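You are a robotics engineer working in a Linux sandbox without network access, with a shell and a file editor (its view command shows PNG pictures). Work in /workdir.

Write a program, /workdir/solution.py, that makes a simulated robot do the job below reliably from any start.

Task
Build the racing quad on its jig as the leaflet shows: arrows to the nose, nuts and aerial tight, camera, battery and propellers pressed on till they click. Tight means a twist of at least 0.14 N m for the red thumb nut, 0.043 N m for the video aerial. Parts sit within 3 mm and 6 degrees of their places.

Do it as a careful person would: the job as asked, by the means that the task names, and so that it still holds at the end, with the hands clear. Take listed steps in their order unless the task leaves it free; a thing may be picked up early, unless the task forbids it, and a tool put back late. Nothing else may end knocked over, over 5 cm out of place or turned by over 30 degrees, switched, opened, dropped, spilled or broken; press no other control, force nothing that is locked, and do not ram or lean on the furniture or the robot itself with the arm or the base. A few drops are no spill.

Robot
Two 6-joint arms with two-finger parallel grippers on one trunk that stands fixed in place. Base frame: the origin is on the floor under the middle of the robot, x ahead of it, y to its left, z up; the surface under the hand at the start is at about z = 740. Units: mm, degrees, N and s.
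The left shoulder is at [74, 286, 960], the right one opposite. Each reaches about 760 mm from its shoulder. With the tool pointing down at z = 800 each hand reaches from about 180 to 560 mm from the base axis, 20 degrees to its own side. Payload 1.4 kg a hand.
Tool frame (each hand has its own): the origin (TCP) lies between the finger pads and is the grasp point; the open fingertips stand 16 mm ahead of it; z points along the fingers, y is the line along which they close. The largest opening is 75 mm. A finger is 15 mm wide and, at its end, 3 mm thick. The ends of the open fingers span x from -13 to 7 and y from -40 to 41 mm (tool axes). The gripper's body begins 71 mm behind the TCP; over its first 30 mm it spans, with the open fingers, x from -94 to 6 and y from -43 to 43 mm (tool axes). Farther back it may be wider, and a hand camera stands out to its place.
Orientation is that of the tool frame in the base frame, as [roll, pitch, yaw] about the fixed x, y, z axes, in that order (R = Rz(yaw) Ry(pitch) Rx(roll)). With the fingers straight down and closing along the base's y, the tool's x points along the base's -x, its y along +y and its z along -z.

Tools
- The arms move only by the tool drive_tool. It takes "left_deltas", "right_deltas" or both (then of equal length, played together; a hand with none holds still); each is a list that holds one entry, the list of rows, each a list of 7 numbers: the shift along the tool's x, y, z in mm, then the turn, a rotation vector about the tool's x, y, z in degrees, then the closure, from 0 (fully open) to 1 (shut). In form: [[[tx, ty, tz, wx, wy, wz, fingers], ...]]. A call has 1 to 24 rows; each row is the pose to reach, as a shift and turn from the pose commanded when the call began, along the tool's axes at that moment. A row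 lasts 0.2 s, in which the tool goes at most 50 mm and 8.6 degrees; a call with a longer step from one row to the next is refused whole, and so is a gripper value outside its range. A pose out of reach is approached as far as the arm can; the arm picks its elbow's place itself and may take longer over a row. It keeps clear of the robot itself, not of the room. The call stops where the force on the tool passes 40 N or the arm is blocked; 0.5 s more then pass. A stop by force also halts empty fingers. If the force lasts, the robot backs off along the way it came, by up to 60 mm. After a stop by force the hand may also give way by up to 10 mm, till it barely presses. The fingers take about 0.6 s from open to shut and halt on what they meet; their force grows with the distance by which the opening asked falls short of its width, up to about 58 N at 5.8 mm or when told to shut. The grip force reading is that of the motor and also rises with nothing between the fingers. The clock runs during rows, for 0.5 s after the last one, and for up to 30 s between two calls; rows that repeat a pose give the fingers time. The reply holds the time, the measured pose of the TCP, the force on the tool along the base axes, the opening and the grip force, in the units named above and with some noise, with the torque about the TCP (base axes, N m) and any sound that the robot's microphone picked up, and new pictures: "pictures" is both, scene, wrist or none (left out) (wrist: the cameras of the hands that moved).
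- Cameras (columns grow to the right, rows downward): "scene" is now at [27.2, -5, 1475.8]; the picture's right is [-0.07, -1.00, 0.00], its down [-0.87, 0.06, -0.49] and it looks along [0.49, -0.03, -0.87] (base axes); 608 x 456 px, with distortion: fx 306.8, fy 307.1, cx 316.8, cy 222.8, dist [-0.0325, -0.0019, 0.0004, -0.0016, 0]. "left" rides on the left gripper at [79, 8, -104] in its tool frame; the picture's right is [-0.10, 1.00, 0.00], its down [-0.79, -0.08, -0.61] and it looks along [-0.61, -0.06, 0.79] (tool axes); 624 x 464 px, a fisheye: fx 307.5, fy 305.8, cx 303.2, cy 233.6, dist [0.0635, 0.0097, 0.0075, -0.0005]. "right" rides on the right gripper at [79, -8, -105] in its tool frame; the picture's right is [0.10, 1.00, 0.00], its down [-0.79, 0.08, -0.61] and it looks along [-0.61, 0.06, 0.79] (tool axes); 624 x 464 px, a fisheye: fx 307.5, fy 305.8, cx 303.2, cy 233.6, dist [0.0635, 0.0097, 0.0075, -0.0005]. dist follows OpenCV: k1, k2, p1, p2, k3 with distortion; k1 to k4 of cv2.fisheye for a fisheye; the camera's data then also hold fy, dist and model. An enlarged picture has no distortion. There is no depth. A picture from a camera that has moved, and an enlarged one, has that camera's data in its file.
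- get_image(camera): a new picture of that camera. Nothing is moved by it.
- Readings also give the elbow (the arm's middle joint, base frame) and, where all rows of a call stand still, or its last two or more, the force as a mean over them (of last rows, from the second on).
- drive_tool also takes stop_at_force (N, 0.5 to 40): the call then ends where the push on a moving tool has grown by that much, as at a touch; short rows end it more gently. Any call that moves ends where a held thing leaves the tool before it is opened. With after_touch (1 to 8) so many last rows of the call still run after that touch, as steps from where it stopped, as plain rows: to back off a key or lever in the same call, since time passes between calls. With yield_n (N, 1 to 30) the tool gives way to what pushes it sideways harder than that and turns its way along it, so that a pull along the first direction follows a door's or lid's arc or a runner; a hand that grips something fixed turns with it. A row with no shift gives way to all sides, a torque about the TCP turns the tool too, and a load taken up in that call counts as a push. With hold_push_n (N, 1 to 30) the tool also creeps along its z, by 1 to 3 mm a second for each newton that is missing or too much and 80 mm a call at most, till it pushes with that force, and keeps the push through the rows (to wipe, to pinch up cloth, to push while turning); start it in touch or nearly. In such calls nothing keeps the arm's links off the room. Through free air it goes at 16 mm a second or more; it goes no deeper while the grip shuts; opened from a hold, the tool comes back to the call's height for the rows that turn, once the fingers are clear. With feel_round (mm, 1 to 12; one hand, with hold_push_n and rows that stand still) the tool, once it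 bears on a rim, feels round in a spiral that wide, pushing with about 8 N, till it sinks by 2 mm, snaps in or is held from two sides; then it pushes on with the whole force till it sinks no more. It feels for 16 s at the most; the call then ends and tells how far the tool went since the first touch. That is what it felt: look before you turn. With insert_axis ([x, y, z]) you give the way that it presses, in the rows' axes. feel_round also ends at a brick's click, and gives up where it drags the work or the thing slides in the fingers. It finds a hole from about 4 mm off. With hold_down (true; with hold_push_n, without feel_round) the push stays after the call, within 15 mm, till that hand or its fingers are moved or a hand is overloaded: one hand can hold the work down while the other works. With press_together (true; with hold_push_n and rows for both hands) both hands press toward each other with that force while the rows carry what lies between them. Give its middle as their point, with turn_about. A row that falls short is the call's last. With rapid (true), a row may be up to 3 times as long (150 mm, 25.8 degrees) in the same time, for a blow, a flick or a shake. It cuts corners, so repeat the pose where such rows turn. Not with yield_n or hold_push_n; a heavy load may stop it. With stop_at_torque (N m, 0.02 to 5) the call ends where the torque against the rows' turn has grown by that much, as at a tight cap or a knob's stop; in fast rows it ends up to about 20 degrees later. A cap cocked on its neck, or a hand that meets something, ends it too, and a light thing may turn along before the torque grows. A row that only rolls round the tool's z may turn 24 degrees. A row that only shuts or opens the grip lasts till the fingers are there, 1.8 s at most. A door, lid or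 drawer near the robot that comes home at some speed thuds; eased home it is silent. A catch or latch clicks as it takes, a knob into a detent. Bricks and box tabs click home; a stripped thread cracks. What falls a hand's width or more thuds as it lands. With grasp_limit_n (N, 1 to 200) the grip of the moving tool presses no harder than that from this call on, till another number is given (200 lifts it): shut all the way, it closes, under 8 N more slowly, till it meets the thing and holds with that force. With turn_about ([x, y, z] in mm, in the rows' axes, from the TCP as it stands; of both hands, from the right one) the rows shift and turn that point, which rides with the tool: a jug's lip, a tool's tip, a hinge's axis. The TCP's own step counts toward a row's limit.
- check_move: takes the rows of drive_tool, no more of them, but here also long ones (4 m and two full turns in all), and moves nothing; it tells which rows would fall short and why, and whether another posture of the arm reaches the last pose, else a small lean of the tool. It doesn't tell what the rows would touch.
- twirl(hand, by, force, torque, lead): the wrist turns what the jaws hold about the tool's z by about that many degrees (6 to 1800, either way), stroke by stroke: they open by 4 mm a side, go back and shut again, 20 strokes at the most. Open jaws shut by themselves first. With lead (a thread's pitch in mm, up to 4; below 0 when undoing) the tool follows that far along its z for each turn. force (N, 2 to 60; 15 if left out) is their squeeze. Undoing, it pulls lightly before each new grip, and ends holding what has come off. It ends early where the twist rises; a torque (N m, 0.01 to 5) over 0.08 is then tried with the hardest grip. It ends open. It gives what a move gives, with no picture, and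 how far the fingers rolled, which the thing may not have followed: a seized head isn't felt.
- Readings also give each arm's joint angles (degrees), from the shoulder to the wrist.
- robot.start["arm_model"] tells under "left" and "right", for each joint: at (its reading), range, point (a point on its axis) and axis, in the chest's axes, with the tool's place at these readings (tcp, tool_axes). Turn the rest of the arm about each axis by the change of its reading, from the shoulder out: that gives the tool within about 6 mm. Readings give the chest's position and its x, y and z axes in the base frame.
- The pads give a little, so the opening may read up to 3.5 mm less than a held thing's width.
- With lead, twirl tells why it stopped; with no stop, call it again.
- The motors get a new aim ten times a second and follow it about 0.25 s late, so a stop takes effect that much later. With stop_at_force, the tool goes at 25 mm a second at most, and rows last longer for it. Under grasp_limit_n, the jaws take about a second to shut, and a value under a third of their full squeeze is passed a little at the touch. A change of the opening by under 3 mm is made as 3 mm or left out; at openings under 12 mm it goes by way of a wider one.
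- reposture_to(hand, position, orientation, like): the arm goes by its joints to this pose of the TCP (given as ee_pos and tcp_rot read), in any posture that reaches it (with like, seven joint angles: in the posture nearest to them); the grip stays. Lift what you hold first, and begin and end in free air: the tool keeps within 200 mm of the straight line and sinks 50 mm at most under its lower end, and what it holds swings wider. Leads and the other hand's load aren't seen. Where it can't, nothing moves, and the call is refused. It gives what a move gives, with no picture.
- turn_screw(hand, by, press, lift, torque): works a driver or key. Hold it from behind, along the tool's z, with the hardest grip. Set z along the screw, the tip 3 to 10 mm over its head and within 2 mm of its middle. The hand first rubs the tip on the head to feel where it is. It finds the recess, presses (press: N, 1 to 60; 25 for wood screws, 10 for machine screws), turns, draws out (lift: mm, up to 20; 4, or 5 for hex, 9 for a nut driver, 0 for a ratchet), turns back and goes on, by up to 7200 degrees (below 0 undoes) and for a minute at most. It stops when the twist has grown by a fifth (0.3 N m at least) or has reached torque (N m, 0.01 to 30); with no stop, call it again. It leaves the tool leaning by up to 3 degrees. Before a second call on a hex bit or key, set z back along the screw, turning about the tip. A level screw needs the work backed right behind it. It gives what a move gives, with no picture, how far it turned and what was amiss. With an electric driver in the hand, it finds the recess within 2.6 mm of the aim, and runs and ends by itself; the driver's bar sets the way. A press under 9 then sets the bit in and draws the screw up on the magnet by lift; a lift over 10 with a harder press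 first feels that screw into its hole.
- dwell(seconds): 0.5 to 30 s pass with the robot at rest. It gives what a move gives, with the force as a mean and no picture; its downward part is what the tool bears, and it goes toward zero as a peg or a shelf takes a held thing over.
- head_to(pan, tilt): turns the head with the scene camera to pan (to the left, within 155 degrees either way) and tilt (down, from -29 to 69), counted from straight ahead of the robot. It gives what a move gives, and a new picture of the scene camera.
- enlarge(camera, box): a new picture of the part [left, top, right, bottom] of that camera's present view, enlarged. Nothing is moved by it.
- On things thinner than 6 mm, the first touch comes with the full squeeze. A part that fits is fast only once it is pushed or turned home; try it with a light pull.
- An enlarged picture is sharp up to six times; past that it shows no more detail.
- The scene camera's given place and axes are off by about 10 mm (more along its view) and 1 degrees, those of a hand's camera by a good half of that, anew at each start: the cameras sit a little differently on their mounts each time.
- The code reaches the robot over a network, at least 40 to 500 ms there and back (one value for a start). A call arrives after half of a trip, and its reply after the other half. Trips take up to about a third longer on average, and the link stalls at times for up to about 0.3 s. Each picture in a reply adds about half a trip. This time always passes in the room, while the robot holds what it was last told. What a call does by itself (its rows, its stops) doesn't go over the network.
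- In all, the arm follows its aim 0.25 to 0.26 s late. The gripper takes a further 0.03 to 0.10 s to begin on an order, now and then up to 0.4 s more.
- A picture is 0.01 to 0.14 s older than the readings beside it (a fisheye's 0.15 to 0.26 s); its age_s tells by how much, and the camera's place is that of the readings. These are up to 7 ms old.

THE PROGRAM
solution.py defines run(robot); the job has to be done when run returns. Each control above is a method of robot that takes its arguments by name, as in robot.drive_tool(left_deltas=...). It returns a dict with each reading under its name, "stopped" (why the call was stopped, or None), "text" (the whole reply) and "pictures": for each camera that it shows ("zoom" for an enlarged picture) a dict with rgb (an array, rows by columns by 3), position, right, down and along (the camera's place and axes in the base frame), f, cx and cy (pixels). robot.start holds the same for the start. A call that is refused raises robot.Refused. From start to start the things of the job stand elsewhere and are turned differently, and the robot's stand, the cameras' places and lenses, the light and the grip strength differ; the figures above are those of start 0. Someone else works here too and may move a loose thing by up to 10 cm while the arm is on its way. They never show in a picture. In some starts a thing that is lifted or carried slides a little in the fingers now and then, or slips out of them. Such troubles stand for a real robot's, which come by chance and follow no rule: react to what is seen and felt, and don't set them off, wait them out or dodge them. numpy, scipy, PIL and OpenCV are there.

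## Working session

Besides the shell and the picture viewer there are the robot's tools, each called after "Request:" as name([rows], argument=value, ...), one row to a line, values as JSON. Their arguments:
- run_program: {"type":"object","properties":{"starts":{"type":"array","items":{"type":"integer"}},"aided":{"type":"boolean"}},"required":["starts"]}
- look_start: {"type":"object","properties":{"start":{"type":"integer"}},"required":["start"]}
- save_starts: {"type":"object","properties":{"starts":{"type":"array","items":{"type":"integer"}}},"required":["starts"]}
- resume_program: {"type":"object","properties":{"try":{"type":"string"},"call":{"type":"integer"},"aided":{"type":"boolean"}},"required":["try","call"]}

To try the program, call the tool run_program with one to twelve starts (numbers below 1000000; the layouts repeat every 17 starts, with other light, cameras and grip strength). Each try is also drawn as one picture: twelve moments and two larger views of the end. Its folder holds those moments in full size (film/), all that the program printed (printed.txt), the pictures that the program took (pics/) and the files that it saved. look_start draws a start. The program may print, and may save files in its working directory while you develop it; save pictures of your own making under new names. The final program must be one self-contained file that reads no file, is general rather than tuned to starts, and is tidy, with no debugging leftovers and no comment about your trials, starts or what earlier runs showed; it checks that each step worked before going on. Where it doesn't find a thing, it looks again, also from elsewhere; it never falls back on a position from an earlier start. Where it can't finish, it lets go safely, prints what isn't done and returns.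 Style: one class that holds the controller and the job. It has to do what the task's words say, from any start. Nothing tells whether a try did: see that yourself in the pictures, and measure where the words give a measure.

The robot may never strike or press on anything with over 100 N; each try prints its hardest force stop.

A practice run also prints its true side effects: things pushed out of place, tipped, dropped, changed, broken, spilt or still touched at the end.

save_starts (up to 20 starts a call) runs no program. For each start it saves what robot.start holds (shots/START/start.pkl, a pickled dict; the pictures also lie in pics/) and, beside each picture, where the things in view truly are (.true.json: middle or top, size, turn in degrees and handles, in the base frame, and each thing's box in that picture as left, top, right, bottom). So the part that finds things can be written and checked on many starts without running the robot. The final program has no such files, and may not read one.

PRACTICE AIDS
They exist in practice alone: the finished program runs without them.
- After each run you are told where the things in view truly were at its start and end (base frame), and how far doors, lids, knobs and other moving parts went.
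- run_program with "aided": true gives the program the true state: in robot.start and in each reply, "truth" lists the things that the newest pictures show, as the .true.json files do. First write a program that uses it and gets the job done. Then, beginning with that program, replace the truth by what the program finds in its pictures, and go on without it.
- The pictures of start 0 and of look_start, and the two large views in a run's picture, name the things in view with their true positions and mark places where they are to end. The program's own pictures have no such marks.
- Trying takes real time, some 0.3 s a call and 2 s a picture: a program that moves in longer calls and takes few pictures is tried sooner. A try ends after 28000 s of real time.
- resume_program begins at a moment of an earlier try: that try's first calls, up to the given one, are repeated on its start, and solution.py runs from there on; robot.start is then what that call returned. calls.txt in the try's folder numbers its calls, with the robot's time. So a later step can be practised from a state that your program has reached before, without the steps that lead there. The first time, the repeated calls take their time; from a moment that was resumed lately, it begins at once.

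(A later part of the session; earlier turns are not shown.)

View /tmp/m1.png

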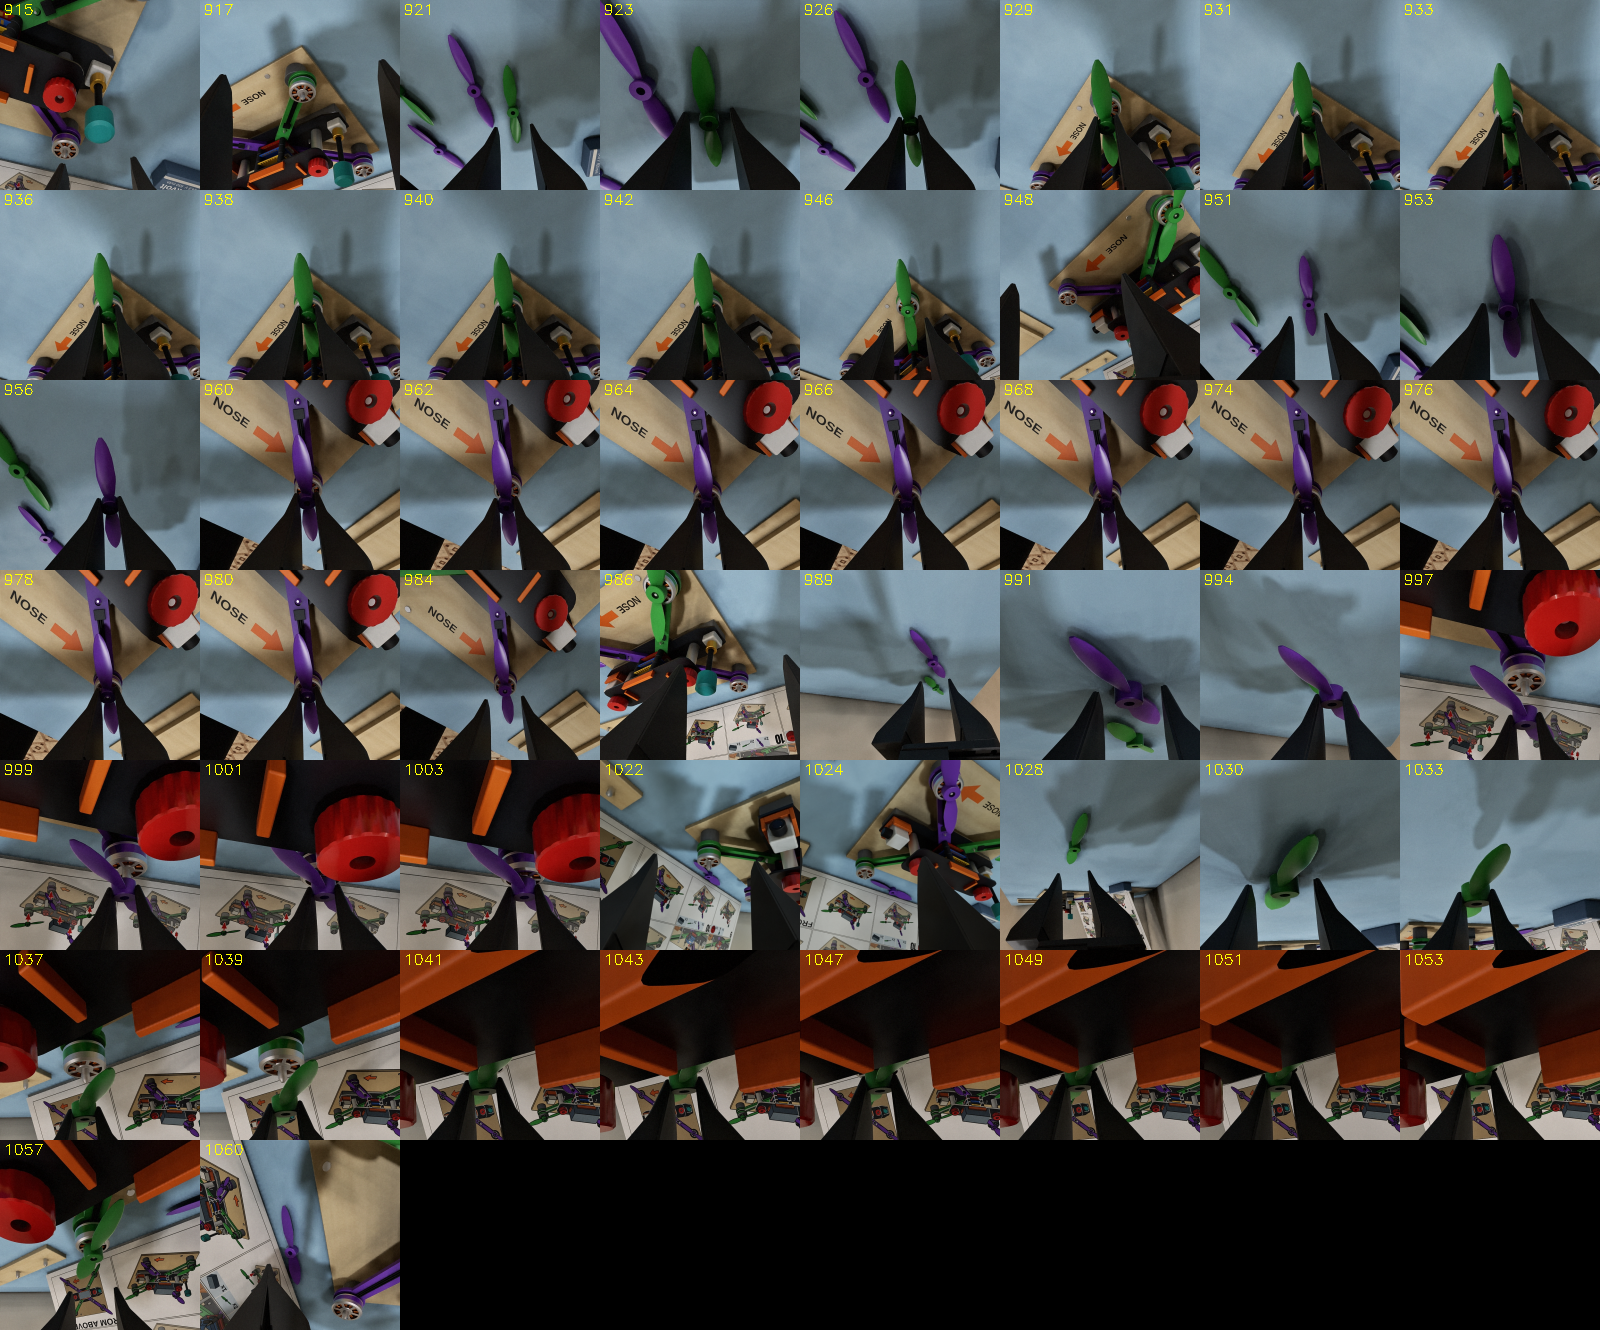

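View /tmp/m2.png

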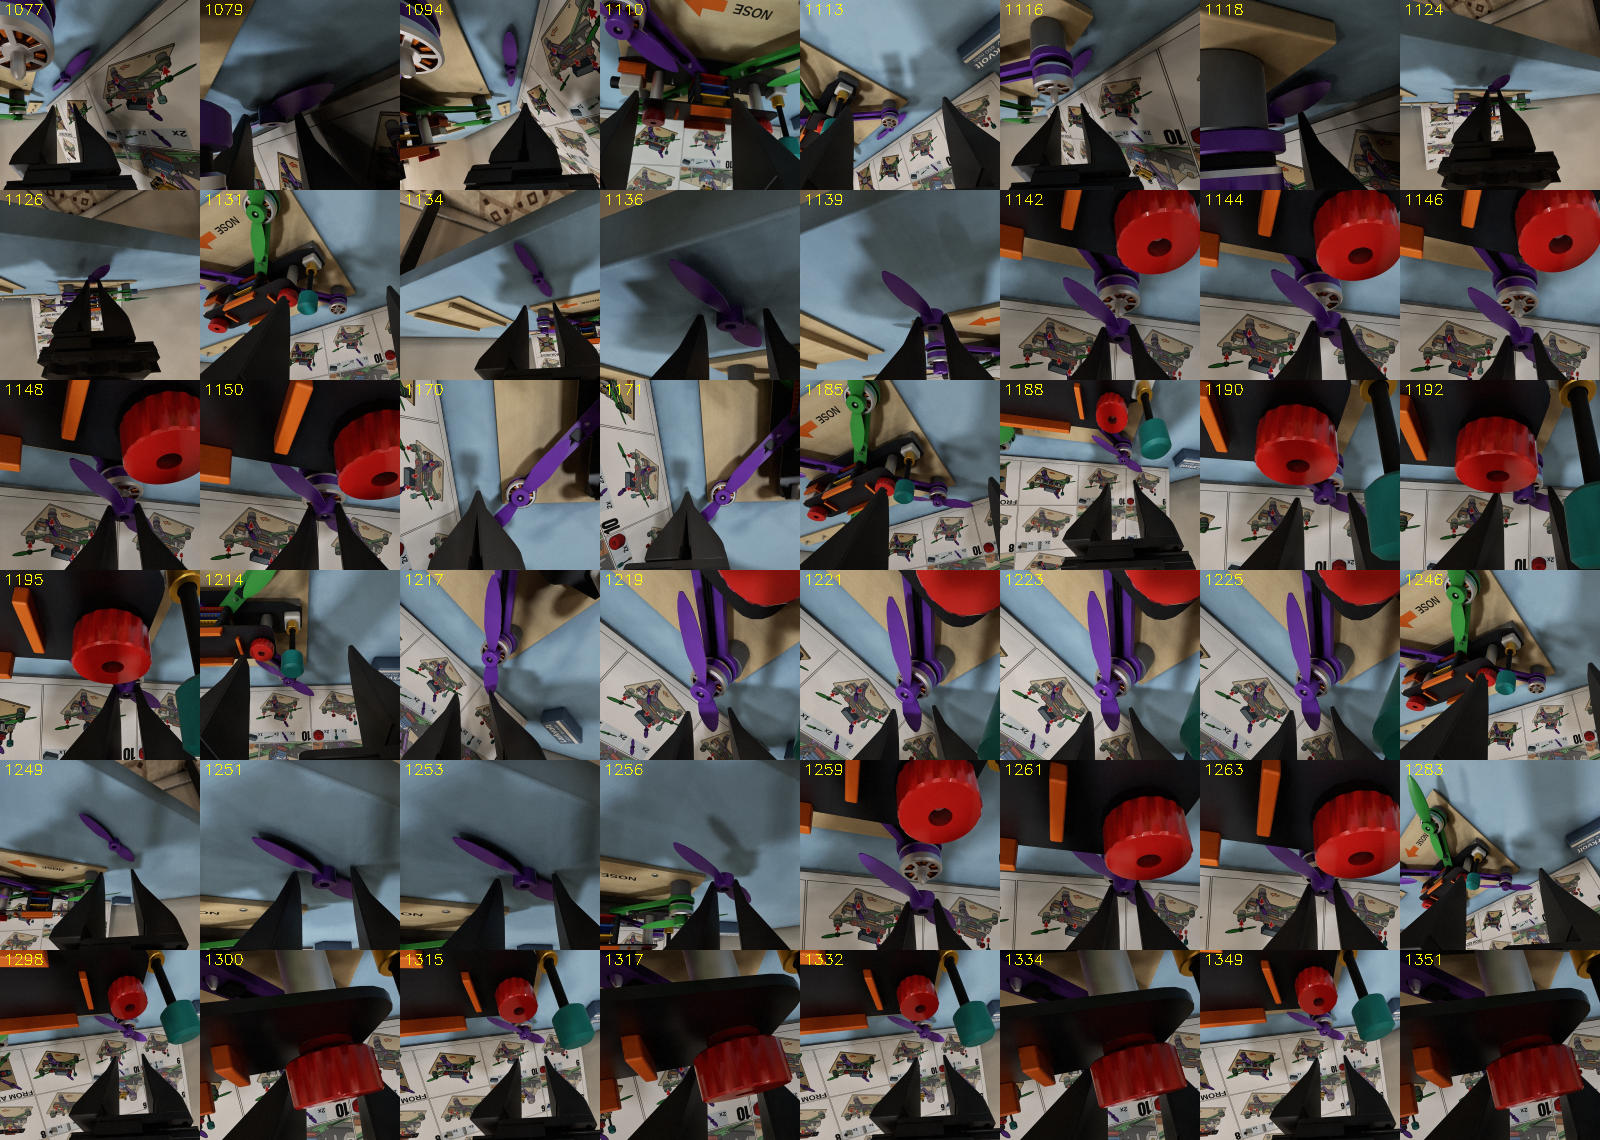

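```bash
cd /workdir && cat dev/t33.py; for d in runs/03[0-6]_* runs/02[6-9]_*; do [ -f $d/log.txt ] && grep -h "pick.*propeller.*final" $d/log.txt | awk -v d=$d '{print d, $0}' | grep -E "to \[5[5-9][0-9]|to \[6" | cut -c6-170; done; sed -n '/^def rate_site/,/^def free_spots/p' solution.py
```

```text
# offline: chain of plans from a saved state
exec(open('/workdir/dev/rp.py').read().split('if __name__')[0])
run,k=sys.argv[1:3]
b=Dev(Spy(Rob(run)));load_state(b,f'/workdir/runs/{run}/state{k}.pkl')
for t in b.scene:
    if t.loose: settle(t,raised(t.T,max(0,TABLE_Z-carry(t.T,t.form.corners)[:,2].min())),t.spread)
seats=[s for s in next(st for st in b.steps if any(s.part is None for s in st)) if s.part is None]
P = lambda T: round(np.degrees(np.arctan2(-T[2, 0], -T[2, 2])))
for i in range(5):
    t0=time.time()
    try: m=b.plan(seats)
    except Trouble as e: print(e);break
    if m.grasp is None: print('drag',m.shift);settle(m.part,shifted(m.part.T,m.shift),m.part.spread);continue
    print(m.part.name,m.arm.side,'%.1f'%m.cost,m.final,'rough' if m.grasp.rough else '',m.grasp.T[:3,3],P(m.start@m.grasp.T),P(m.goal@m.grasp.T),'tilt',round(tilt_of(m.start)),round(tilt_of(m.goal)),m.goal[:3,3],'%.0fs'%(time.time()-t0),flush=True)
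    if m.final: break
    settle(m.part,m.goal,m.part.spread)
033_start27  pick purple propeller left cost 7.2 final w 14 at [-5.  1. 19.] pitch 32 32 open 30.0 30.0 stroke 0.0 from [489. 376. 740.] to [593.  90. 787.]
033_start27  pick purple propeller left cost 7.2 final w 14 at [ 5. -1. 19.] pitch 32 32 open 30.0 30.0 stroke 0.0 from [403. 307. 740.] to [593.  90. 787.]
033_start27  pick green propeller right cost 18.8 final w 14 at [-6. -3. 17.] pitch 46 46 open 30.0 30.0 stroke 0.0 from [354. 116. 740.] to [594. -58. 785.]
033_start27  pick green propeller right cost 18.7 final w 14 at [ 6.  3. 17.] pitch 46 46 open 30.0 30.0 stroke 0.0 from [353. 116. 740.] to [594. -58. 785.]
034_start17  pick purple propeller left cost 5.2 final w 14 at [-5.  1. 19.] pitch 32 32 open 30.0 30.0 stroke 0.0 from [487. 387. 740.] to [563.  85. 785.]
034_start17  pick green propeller left cost 14.9 final w 14 at [-6. -2. 18.] pitch 40 40 open 30.0 30.0 stroke 0.0 from [517. 378. 740.] to [566. -63. 786.]
034_start18  pick purple propeller left cost 6.4 final w 14 at [-5.  1. 19.] pitch 32 32 open 30.0 30.0 stroke 0.0 from [384. 340. 740.] to [592. 112. 785.]
034_start18  pick green propeller right cost 19.3 final w 14 at [-6. -3. 17.] pitch 46 46 open 30.0 30.0 stroke 0.0 from [345.  79. 740.] to [593. -36. 786.]
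034_start18  pick green propeller right cost 21.4 final w 14 at [ 6.  3. 17.] pitch 46 46 open 30.0 30.0 stroke 0.0 from [342.  77. 740.] to [593. -36. 786.]
034_start18  pick green propeller left cost 20.7 final w 14 at [-6. -2. 18.] pitch 40 40 open 30.0 30.0 stroke 0.0 from [344.  80. 740.] to [593. -36. 786.]
034_start18  pick green propeller right cost 21.3 final w 14 at [-6. -3. 17.] pitch 46 46 open 30.0 30.0 stroke 0.0 from [341.  74. 740.] to [593. -36. 786.]
035_start30  pick purple propeller left cost 7.0 final w 14 at [-5.  1. 19.] pitch 32 32 open 30.0 30.0 stroke 0.0 from [340. 339. 740.] to [559.  84. 785.]
035_start30  pick green propeller left cost 19.6 final w 14 at [ 6.  2. 18.] pitch 40 40 open 30.0 30.0 stroke 0.0 from [409. 411. 740.] to [557. -65. 785.]
035_start32  pick purple propeller left cost 0.7 final w 14 at [-3.  0. 19.] pitch 12 12 open 30.0 30.0 stroke 0.0 from [463. 501. 740.] to [564. 216. 786.]
035_start32  pick green propeller left cost 3.4 final w 14 at [-5.  0. 19.] pitch 22 22 open 30.0 30.0 stroke 0.0 from [419. 527. 740.] to [563.  68. 785.]
028_start21  pick purple propeller left cost 3.1 final w 14 at [-5.  1. 19.] pitch 22 22 open 30.0 30.0 stroke 0.0 from [465. 446. 740.] to [564. 138. 785.]
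028_start21  pick green propeller left cost 10.6 final w 14 at [-5. -3. 19.] pitch 32 32 open 30.0 30.0 stroke 0.0 from [348. 417. 740.] to [563.  -9. 785.]
028_start21  pick green propeller left cost 16.2 final w 14 at [ 5.  3. 19.] pitch 32 32 open 30.0 30.0 stroke 0.0 from [564.  -9. 787.] to [564.  -9. 785.]
028_start21  pick green propeller right cost 16.7 final w 14 at [-6. -3. 17.] pitch 46 46 open 30.0 30.0 stroke 0.0 from [564.  -9. 786.] to [564.  -9. 785.]
028_start21  pick green propeller right cost 16.4 final w 14 at [-6. -3. 18.] pitch 40 40 open 30.0 30.0 stroke 0.0 from [564.  -9. 787.] to [564.  -9. 785.]
028_start21  pick green propeller right cost 16.5 final w 14 at [ 6.  3. 18.] pitch 40 40 open 30.0 30.0 stroke 0.0 from [564.  -9. 787.] to [564.  -9. 785.]
def rate_site(space, arms, grasps, poses, lift=65, fastening=None):
    """For each arm and grasp, the best of the alike poses of a part, its cost and the opening there.
    A part is best made fast by an upright hand; on a thread it has to be in sight, with room for a clockwise stroke."""
    tools = (poses[:, None] @ np.array([grasp.T for grasp in grasps])).reshape(-1, 4, 4)
    widths = np.tile([grasp.width for grasp in grasps], len(poses))
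    rated = np.array([rate_grasps(space, arm, tools, widths, lift) for arm in arms])
    costs, openings = rated.reshape(len(arms), 2, len(poses), -1).transpose(1, 2, 0, 3)
    strokes = np.zeros_like(costs)
    if fastening == "thread":
        steps = np.arange(3, 11)
        runs = np.maximum.accumulate([np.roll(costs, k, 0) for k in range(11)])[steps] + 50 / steps[:, None, None, None] - 5
        costs, strokes = runs.min(0), steps[runs.argmin(0)] * 360 / len(poses)
        eyes = (tools @ arms[0].mount)[:, :3, 3].reshape(len(poses), 1, -1, 3)
        costs += 8 * hidden(space, poses[:, None, None, :3, 3] + 12 * UP, eyes)
    if fastening:
        costs += 60 * np.maximum(0.86 + tools[:, 2, 2], 0).reshape(len(poses), 1, -1)
    best = costs.argmin(0)
    openings, strokes = (np.take_along_axis(values, best[None], 0)[0] for values in (openings, strokes))
    return Record(costs=costs.min(0), poses=poses[best], openings=openings, strokes=strokes)


def footprint(form, T):
    """Some points of a shape's plan, just over its lowest point."""
    points = carry(T, form.edges[::len(form.edges) // 50, :3])
    return points * (1, 1, 0) + (carry(T, form.corners)[:, 2].min() + 1) * UP


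def on_table(table, point, margin):
    return cv2.pointPolygonTest(table[:, :2].astype(np.float32), tuple(point[:2]), True) > margin


def free_spots(space, table, form):
```

```bash
cd /workdir && sed -n '/^def hand_balls/,/^def rate_site/p' solution.py; sed -n '/^def first_move/,/^def best_drag/p' solution.py
```

```text
def hand_balls():
    """The hand as balls (x, y, z, radius, share of the opening that is added to y)."""
    balls = []
    for z in (*np.arange(16, -10, -2.5), *np.arange(-12, -57, -5.5)):
        _, back, inner, thickness, _ = [np.interp(-z, -FINGER[:, 0], column) for column in FINGER.T]
        radius = max(0.0, -9 - z) * 0.09
        for x in np.linspace(back - 1, 7, int((8 - back) / (2.5 + radius)) + 1):
            balls += [(x, y * side, z, radius, side / 2) for y in (inner + radius, thickness) for side in (1, -1)]
    balls += [(x, y, z, 8, 0) for x in np.linspace(-91, 3, 10) for y in np.linspace(-40, 40, 9) for z in (-72,)]
    balls += [(x, y, -98, 8, 0) for x in (-91, -44, 3) for y in (-40, 0, 40)]
    balls += [(-44, 0, -115, 38, 0), (-44, 0, -160, 46, 0), (10, 0, -130, 22, 0), (48, 0, -122, 22, 0), (83, 0, -109, 23, 0)]
    return np.array(balls).T


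HAND_BALLS = hand_balls()


def hand_room(space, tools, openings):
    """The room around the hand at each of these poses."""
    x, y, z, radii, share = HAND_BALLS
    y = y + share * np.reshape(openings, (-1, 1))
    local = np.stack(np.broadcast_arrays(x, y, z), -1)
    return room(space, local @ tools[:, :3, :3].transpose(0, 2, 1) + tools[:, None, :3, 3], radii)


def arm_room(space, arm, postures):
    balls = links_of(arm.side, postures + joint_errors(arm, arm.errors, postures))[1]
    return room(space, carry(stand_error(arm, arm.errors), balls), np.array([55, 50, 52, 55]))


def joint_room(postures):
    return np.minimum(postures - LOWEST, HIGHEST - postures).min(-1)


# ---------------------------------------------------------------- grasps
# A grasp is a pose of the tool in the part's frame.  Only the firm ones are used to seat a part.

PAD = np.array([(x, 0, z) for z in np.arange(16, -1, -0.5) for x in np.arange(6, -6.3 - 0.83 * (16 - z), -0.5)])
PITCHES = (0, 12, -12, 22, -22, 32, -32, 40, -40, 46, -46)
REGRASP_COST = 14.0

# The attitudes in which a part may be laid down on its way to standing upright.
STOPOVERS = {**{name: kind.attitudes[:3] for name, kind in KINDS.items()}, **dict.fromkeys(BOARDS, ON_ITS_SIDES + [(0, 90), (0, -90)])}


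def grasps_at(point, yaws, width, floor, handicap=0.0):
    """Grasps from above whose pads meet at a point of the part, with the fingertips at the height floor.
    At yaw 0 they close along the part's y."""
    grasps = []
    for pitch in PITCHES:
        R = DOWN @ turn("y", -pitch)
        pad = PAD @ R.T
        lift = floor - pad[:, 2].min()
        middle = pad[np.abs(pad[:, 2] + lift - point[2]) < 0.6, 0].mean()
        grasps += [Record(T=flat(*point[:2], 0, yaw + half) @ pose((-middle, 0, lift), R), width=width, cost=handicap, firm=True, rough=False)
                   for yaw in yaws for half in (0, 180)]
    return grasps


def grasps_round(point, axis, width, depth):
    """Grasps from all sides that close along one of the part's axes, with the point that deep between the pads."""
    onto = {"x": turn("z", 90), "y": np.eye(3), "z": turn("x", 90)}[axis]
    angles = [quarter + angle for quarter in (0, 90, 180, 270) for angle in (0, 15, 30, 39, 43, 47, 51, 60, 75)]
    return [Record(T=pose(point, onto @ turn("YZ", (angle, half))) @ pose((0, 0, depth - 16)), width=width, cost=1.0, firm=False,
                   rough=False) for angle in angles for half in (0, 180)]


def grasps_on_side(height, radius):
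    """Grasps on a round part that lies on its side, that far along its axis."""
    grasps = grasps_at((0, 0, 0), [0], 2 * radius, max(1.2 - radius, -6), 1)
    for grasp in grasps:
        grasp.T, grasp.firm = pose((0, 0, height), turn("y", 90)) @ grasp.T, False
    return grasps


def grasps_on_grommets():
    """Slanting grasps on two of a board's grommets, by which it is stood on its edge and tipped over."""
    return [Record(T=flat(0, 0, 0, yaw) @ flip @ grasp.T, width=grasp.width, cost=2.0, firm=False, rough=False)
            for yaw in range(0, 360, 90) for flip in (np.eye(4), pose((0, 0, 12), turn("x", 180)))
            for grasp in grasps_at((STACK, 0, 8), [0], 37.6, 2.5) if grasp.T[0, 2] < -0.6]


def make_grasps():
    plate = grasps_at((0, 0, 29), (45, 135), 46.1, 21)
    for i in (-1, 1):
        plate += grasps_at((STACK * i, 0, 29), [0], 33.5, 21, 1) + grasps_at((0, STACK * i, 29), [90], 33.5, 21, 1)
    arm = grasps_at((MOTOR, 0, 14), range(0, 180, 15), 25, 9, 16)
    for x, handicap in (14, 1.5), (26, 0.3), (38, 0), (52, 1.5):
        arm += grasps_at((x, 0, 3.8), [0], 14, 1.3, handicap)
    board = grasps_at((0, 0, 7), (45, 135), 50.2, 2.5) + grasps_at((0, 0, 3.6), (0, 90), 36.4, 1.5, 5) + grasps_on_grommets()
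    propeller = grasps_at((0, 0, 6), (0,), 14, 2) + grasps_at((0, 0, 6), (-15, 15), 14, 2, 3) + grasps_at((0, 0, 6), (-28, 28), 14, 2, 5)
    camera = grasps_at((0, 0, 20.5), [0], 19.2, 15.5) + grasps_round((4.3, 0, 19.5), "x", 27.8, 3.5)
    camera += grasps_round((0, 0, 13), "y", 19.2, 3.5) + grasps_round((0, 0, 13.15), "z", 26.3, 3.5)
    return {"bottom plate": plate, "green arm": arm, "purple arm": arm, **dict.fromkeys(BOARDS, board), "camera": camera,
            "sleeve": grasps_at((0, 0, 34), [0], 12, 26) + grasps_on_side(31, 6),
            "top plate": grasps_at((0, 0, 5.5), [0], 38, 1),
            "nut": grasps_at((0, 0, 10), [0], 19.4, 5.5) + grasps_on_side(4.5, 9.7) + grasps_on_side(10, 9.7),
            "aerial": grasps_at((0, 0, 59), [0], 17.8, 52) + grasps_on_side(58, 8.9),
            "green propeller": propeller, "purple propeller": propeller,
            "battery": grasps_at((0, 0, 18), [0], 31, 11.5) + grasps_at((0, 0, 18), [90], 59.8, 11.5, 1)}


def pinches_on(part):
    """Rough grasps from many sides, on any piece of a part as it lies.  The part may turn in them."""
    turns = part.T[:3, :3].T @ np.array([turn("z", yaw) @ DOWN @ turn("yx", (-pitch, lean)) for yaw in range(0, 360, 15)
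                                         for pitch in (0, 15, -15, 30, -30, 42) for lean in (0, 10, -10, 19, -19, 27, -27)])
    grasps = []
    for piece, middle in zip(part.form.solids, part.form.middles):
        rates = np.array([1, -1])[:, None, None] * (turns[:, :, 1] @ piece.faces[:, :3].T)
        ends = -(piece.faces @ (*middle, 1)) / np.maximum(rates, 1e-6)
        square = np.take_along_axis(rates, ends.argmin(2)[..., None], 2).min((0, 2))
        for R, (ahead, behind), squareness in zip(turns, ends.min(2).T, square):
            if squareness > 0.83 and 4 < ahead + behind < 60 and np.ptp(piece.corners @ part.T[2, :3]) > 4.5:
                grasps += [Record(T=pose(middle, R) @ pose((0, (ahead - behind) / 2, depth - 16)), width=ahead + behind, firm=False,
                                  rough=True, cost=20 - depth + 50 * (1 - squareness) + norm(middle - part.form.middle) / 10)
                           for depth in (0.5, 3, 6)]
    return grasps


def alike_poses(name, T):
    """The poses in which a part is the same as in T."""
    return np.array([T @ flat(0, 0, 0, yaw) for yaw in range(0, 360, KINDS[name].period or 15)])


def rate_grasps(space, arm, tools, widths, lift):
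    """The cost of having the hand at each pose and up to lift above it, and how wide it had best open there.
    At width 0 the fingers stay shut."""
    costs, openings = np.full(len(tools), np.inf), widths + 0.0
    above = raised(tools, lift)
    above[:, :2, 3] += 7 * unit((tools[:, :3, 3] - shoulder_of(arm.side))[:, :2])
    postures = posture_for(arm, np.array([tools, above]))
    spare = joint_room(postures).min(0)
    able = np.nonzero((spare > 2) & (arm_room(space, arm, postures).min((0, 1)) > 0) & (tools[:, 2, 2] < -0.5)
                      & (np.abs(tools[:, 2, 1]) * np.sign(widths) < 0.5))[0]
    able = able[hand_room(space, tools[able], widths[able]).min(0) > -0.7]
    if len(able):
        tried = np.minimum(widths[able] + np.array([[16], [12], [9], [6.5]]) * np.sign(widths[able]), 75)
        gaps = np.array([hand_room(space, tools[able], opening).min(0) for opening in tried])
        openings[able] = tried[gaps.argmax(0), np.arange(len(able))]
        gap, reach = gaps.max(0), norm((tools[able, :3, 3] - shoulder_of(arm.side))[:, :2])
        costs[able] = np.where(gap > 0.9, 0.8 * np.maximum(5 - gap, 0) ** 2, np.inf) + 7 * (1 + tools[able, 2, 2])
        costs[able] += np.maximum(14 - spare[able], 0) ** 2 / 30 + np.maximum(reach - 480, 0) ** 2 / 2000
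        sight = np.linspace((0, 0, 12), arm.mount[:3, 3], 21)[4:] @ tools[able, :3, :3].transpose(0, 2, 1) + tools[able, None, :3, 3]
        costs[able] += 6 * (room(space, sight, 1.5)[0] < 0)
    return costs, openings


def hidden(space, spots, eyes):
    """Whether things around the spots hide them from the eyes."""
    slopes = (eyes - spots) / np.maximum(norm((eyes - spots)[..., :2]), 1)[..., None]
    return room(space, spots[..., None, :] + np.arange(13, 50, 3)[:, None] * slopes[..., None, :], 0)[0] < 0


def rate_site(space, arms, grasps, poses, lift=65, fastening=None):
def first_move(arms, grasps, start, goal, stops=()):
    """The first of the cheapest moves that take a part from one rated site to another, by way of stops."""
    handicaps = np.array([grasp.cost for grasp in grasps])
    finish = goal.costs + [0 if grasp.firm else np.inf for grasp in grasps]
    onward = finish[None]
    for _ in range(4 if stops else 0):
        holding = onward.min(0) + handicaps
        onward = np.array([finish] + [stop.costs + REGRASP_COST + (stop.costs + holding).min() for stop in stops])
    costs = start.costs + handicaps + onward
    site, *choice = np.unravel_index(costs.argmin(), costs.shape)
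    end, choice = [goal, *stops][site], tuple(choice)
    hardship = (start.costs + handicaps).min() if np.isfinite(costs.min()) else np.inf
    return Record(cost=costs.min(), hardship=hardship, final=end is goal, arm=arms[choice[0]], grasp=grasps[choice[1]],
                  start=start.poses[choice], goal=end.poses[choice], opening=start.openings[choice], release=end.openings[choice],
                  stroke=end.strokes[choice])


def touches_on(part):
    """Poses of the shut hand whose fingertips bear on a part's top, over its centre."""
    spot = carry(part.T, part.form.centre)
    eye = spot + 20000 * UP
    rays = unit(spot + 3 * np.c_[CORNERS, np.zeros(4)] - eye)
    spot[2] = eye[2] + (rays[:, 2] * trace([part], eye, rays)[0]).max()
    return np.array([pose(spot, turn("z", yaw) @ DOWN @ turn("yx", (-pitch, lean))) @ pose((-6 * np.sign(pitch), 0, -16))
                     for yaw in range(0, 360, 15) for pitch in (0, 20, -20, 35, -35, 45) for lean in (0, 15, -15, 30, -30, 42, -42)])


def best_drag(space, others, table, arms, grasps, part):
```

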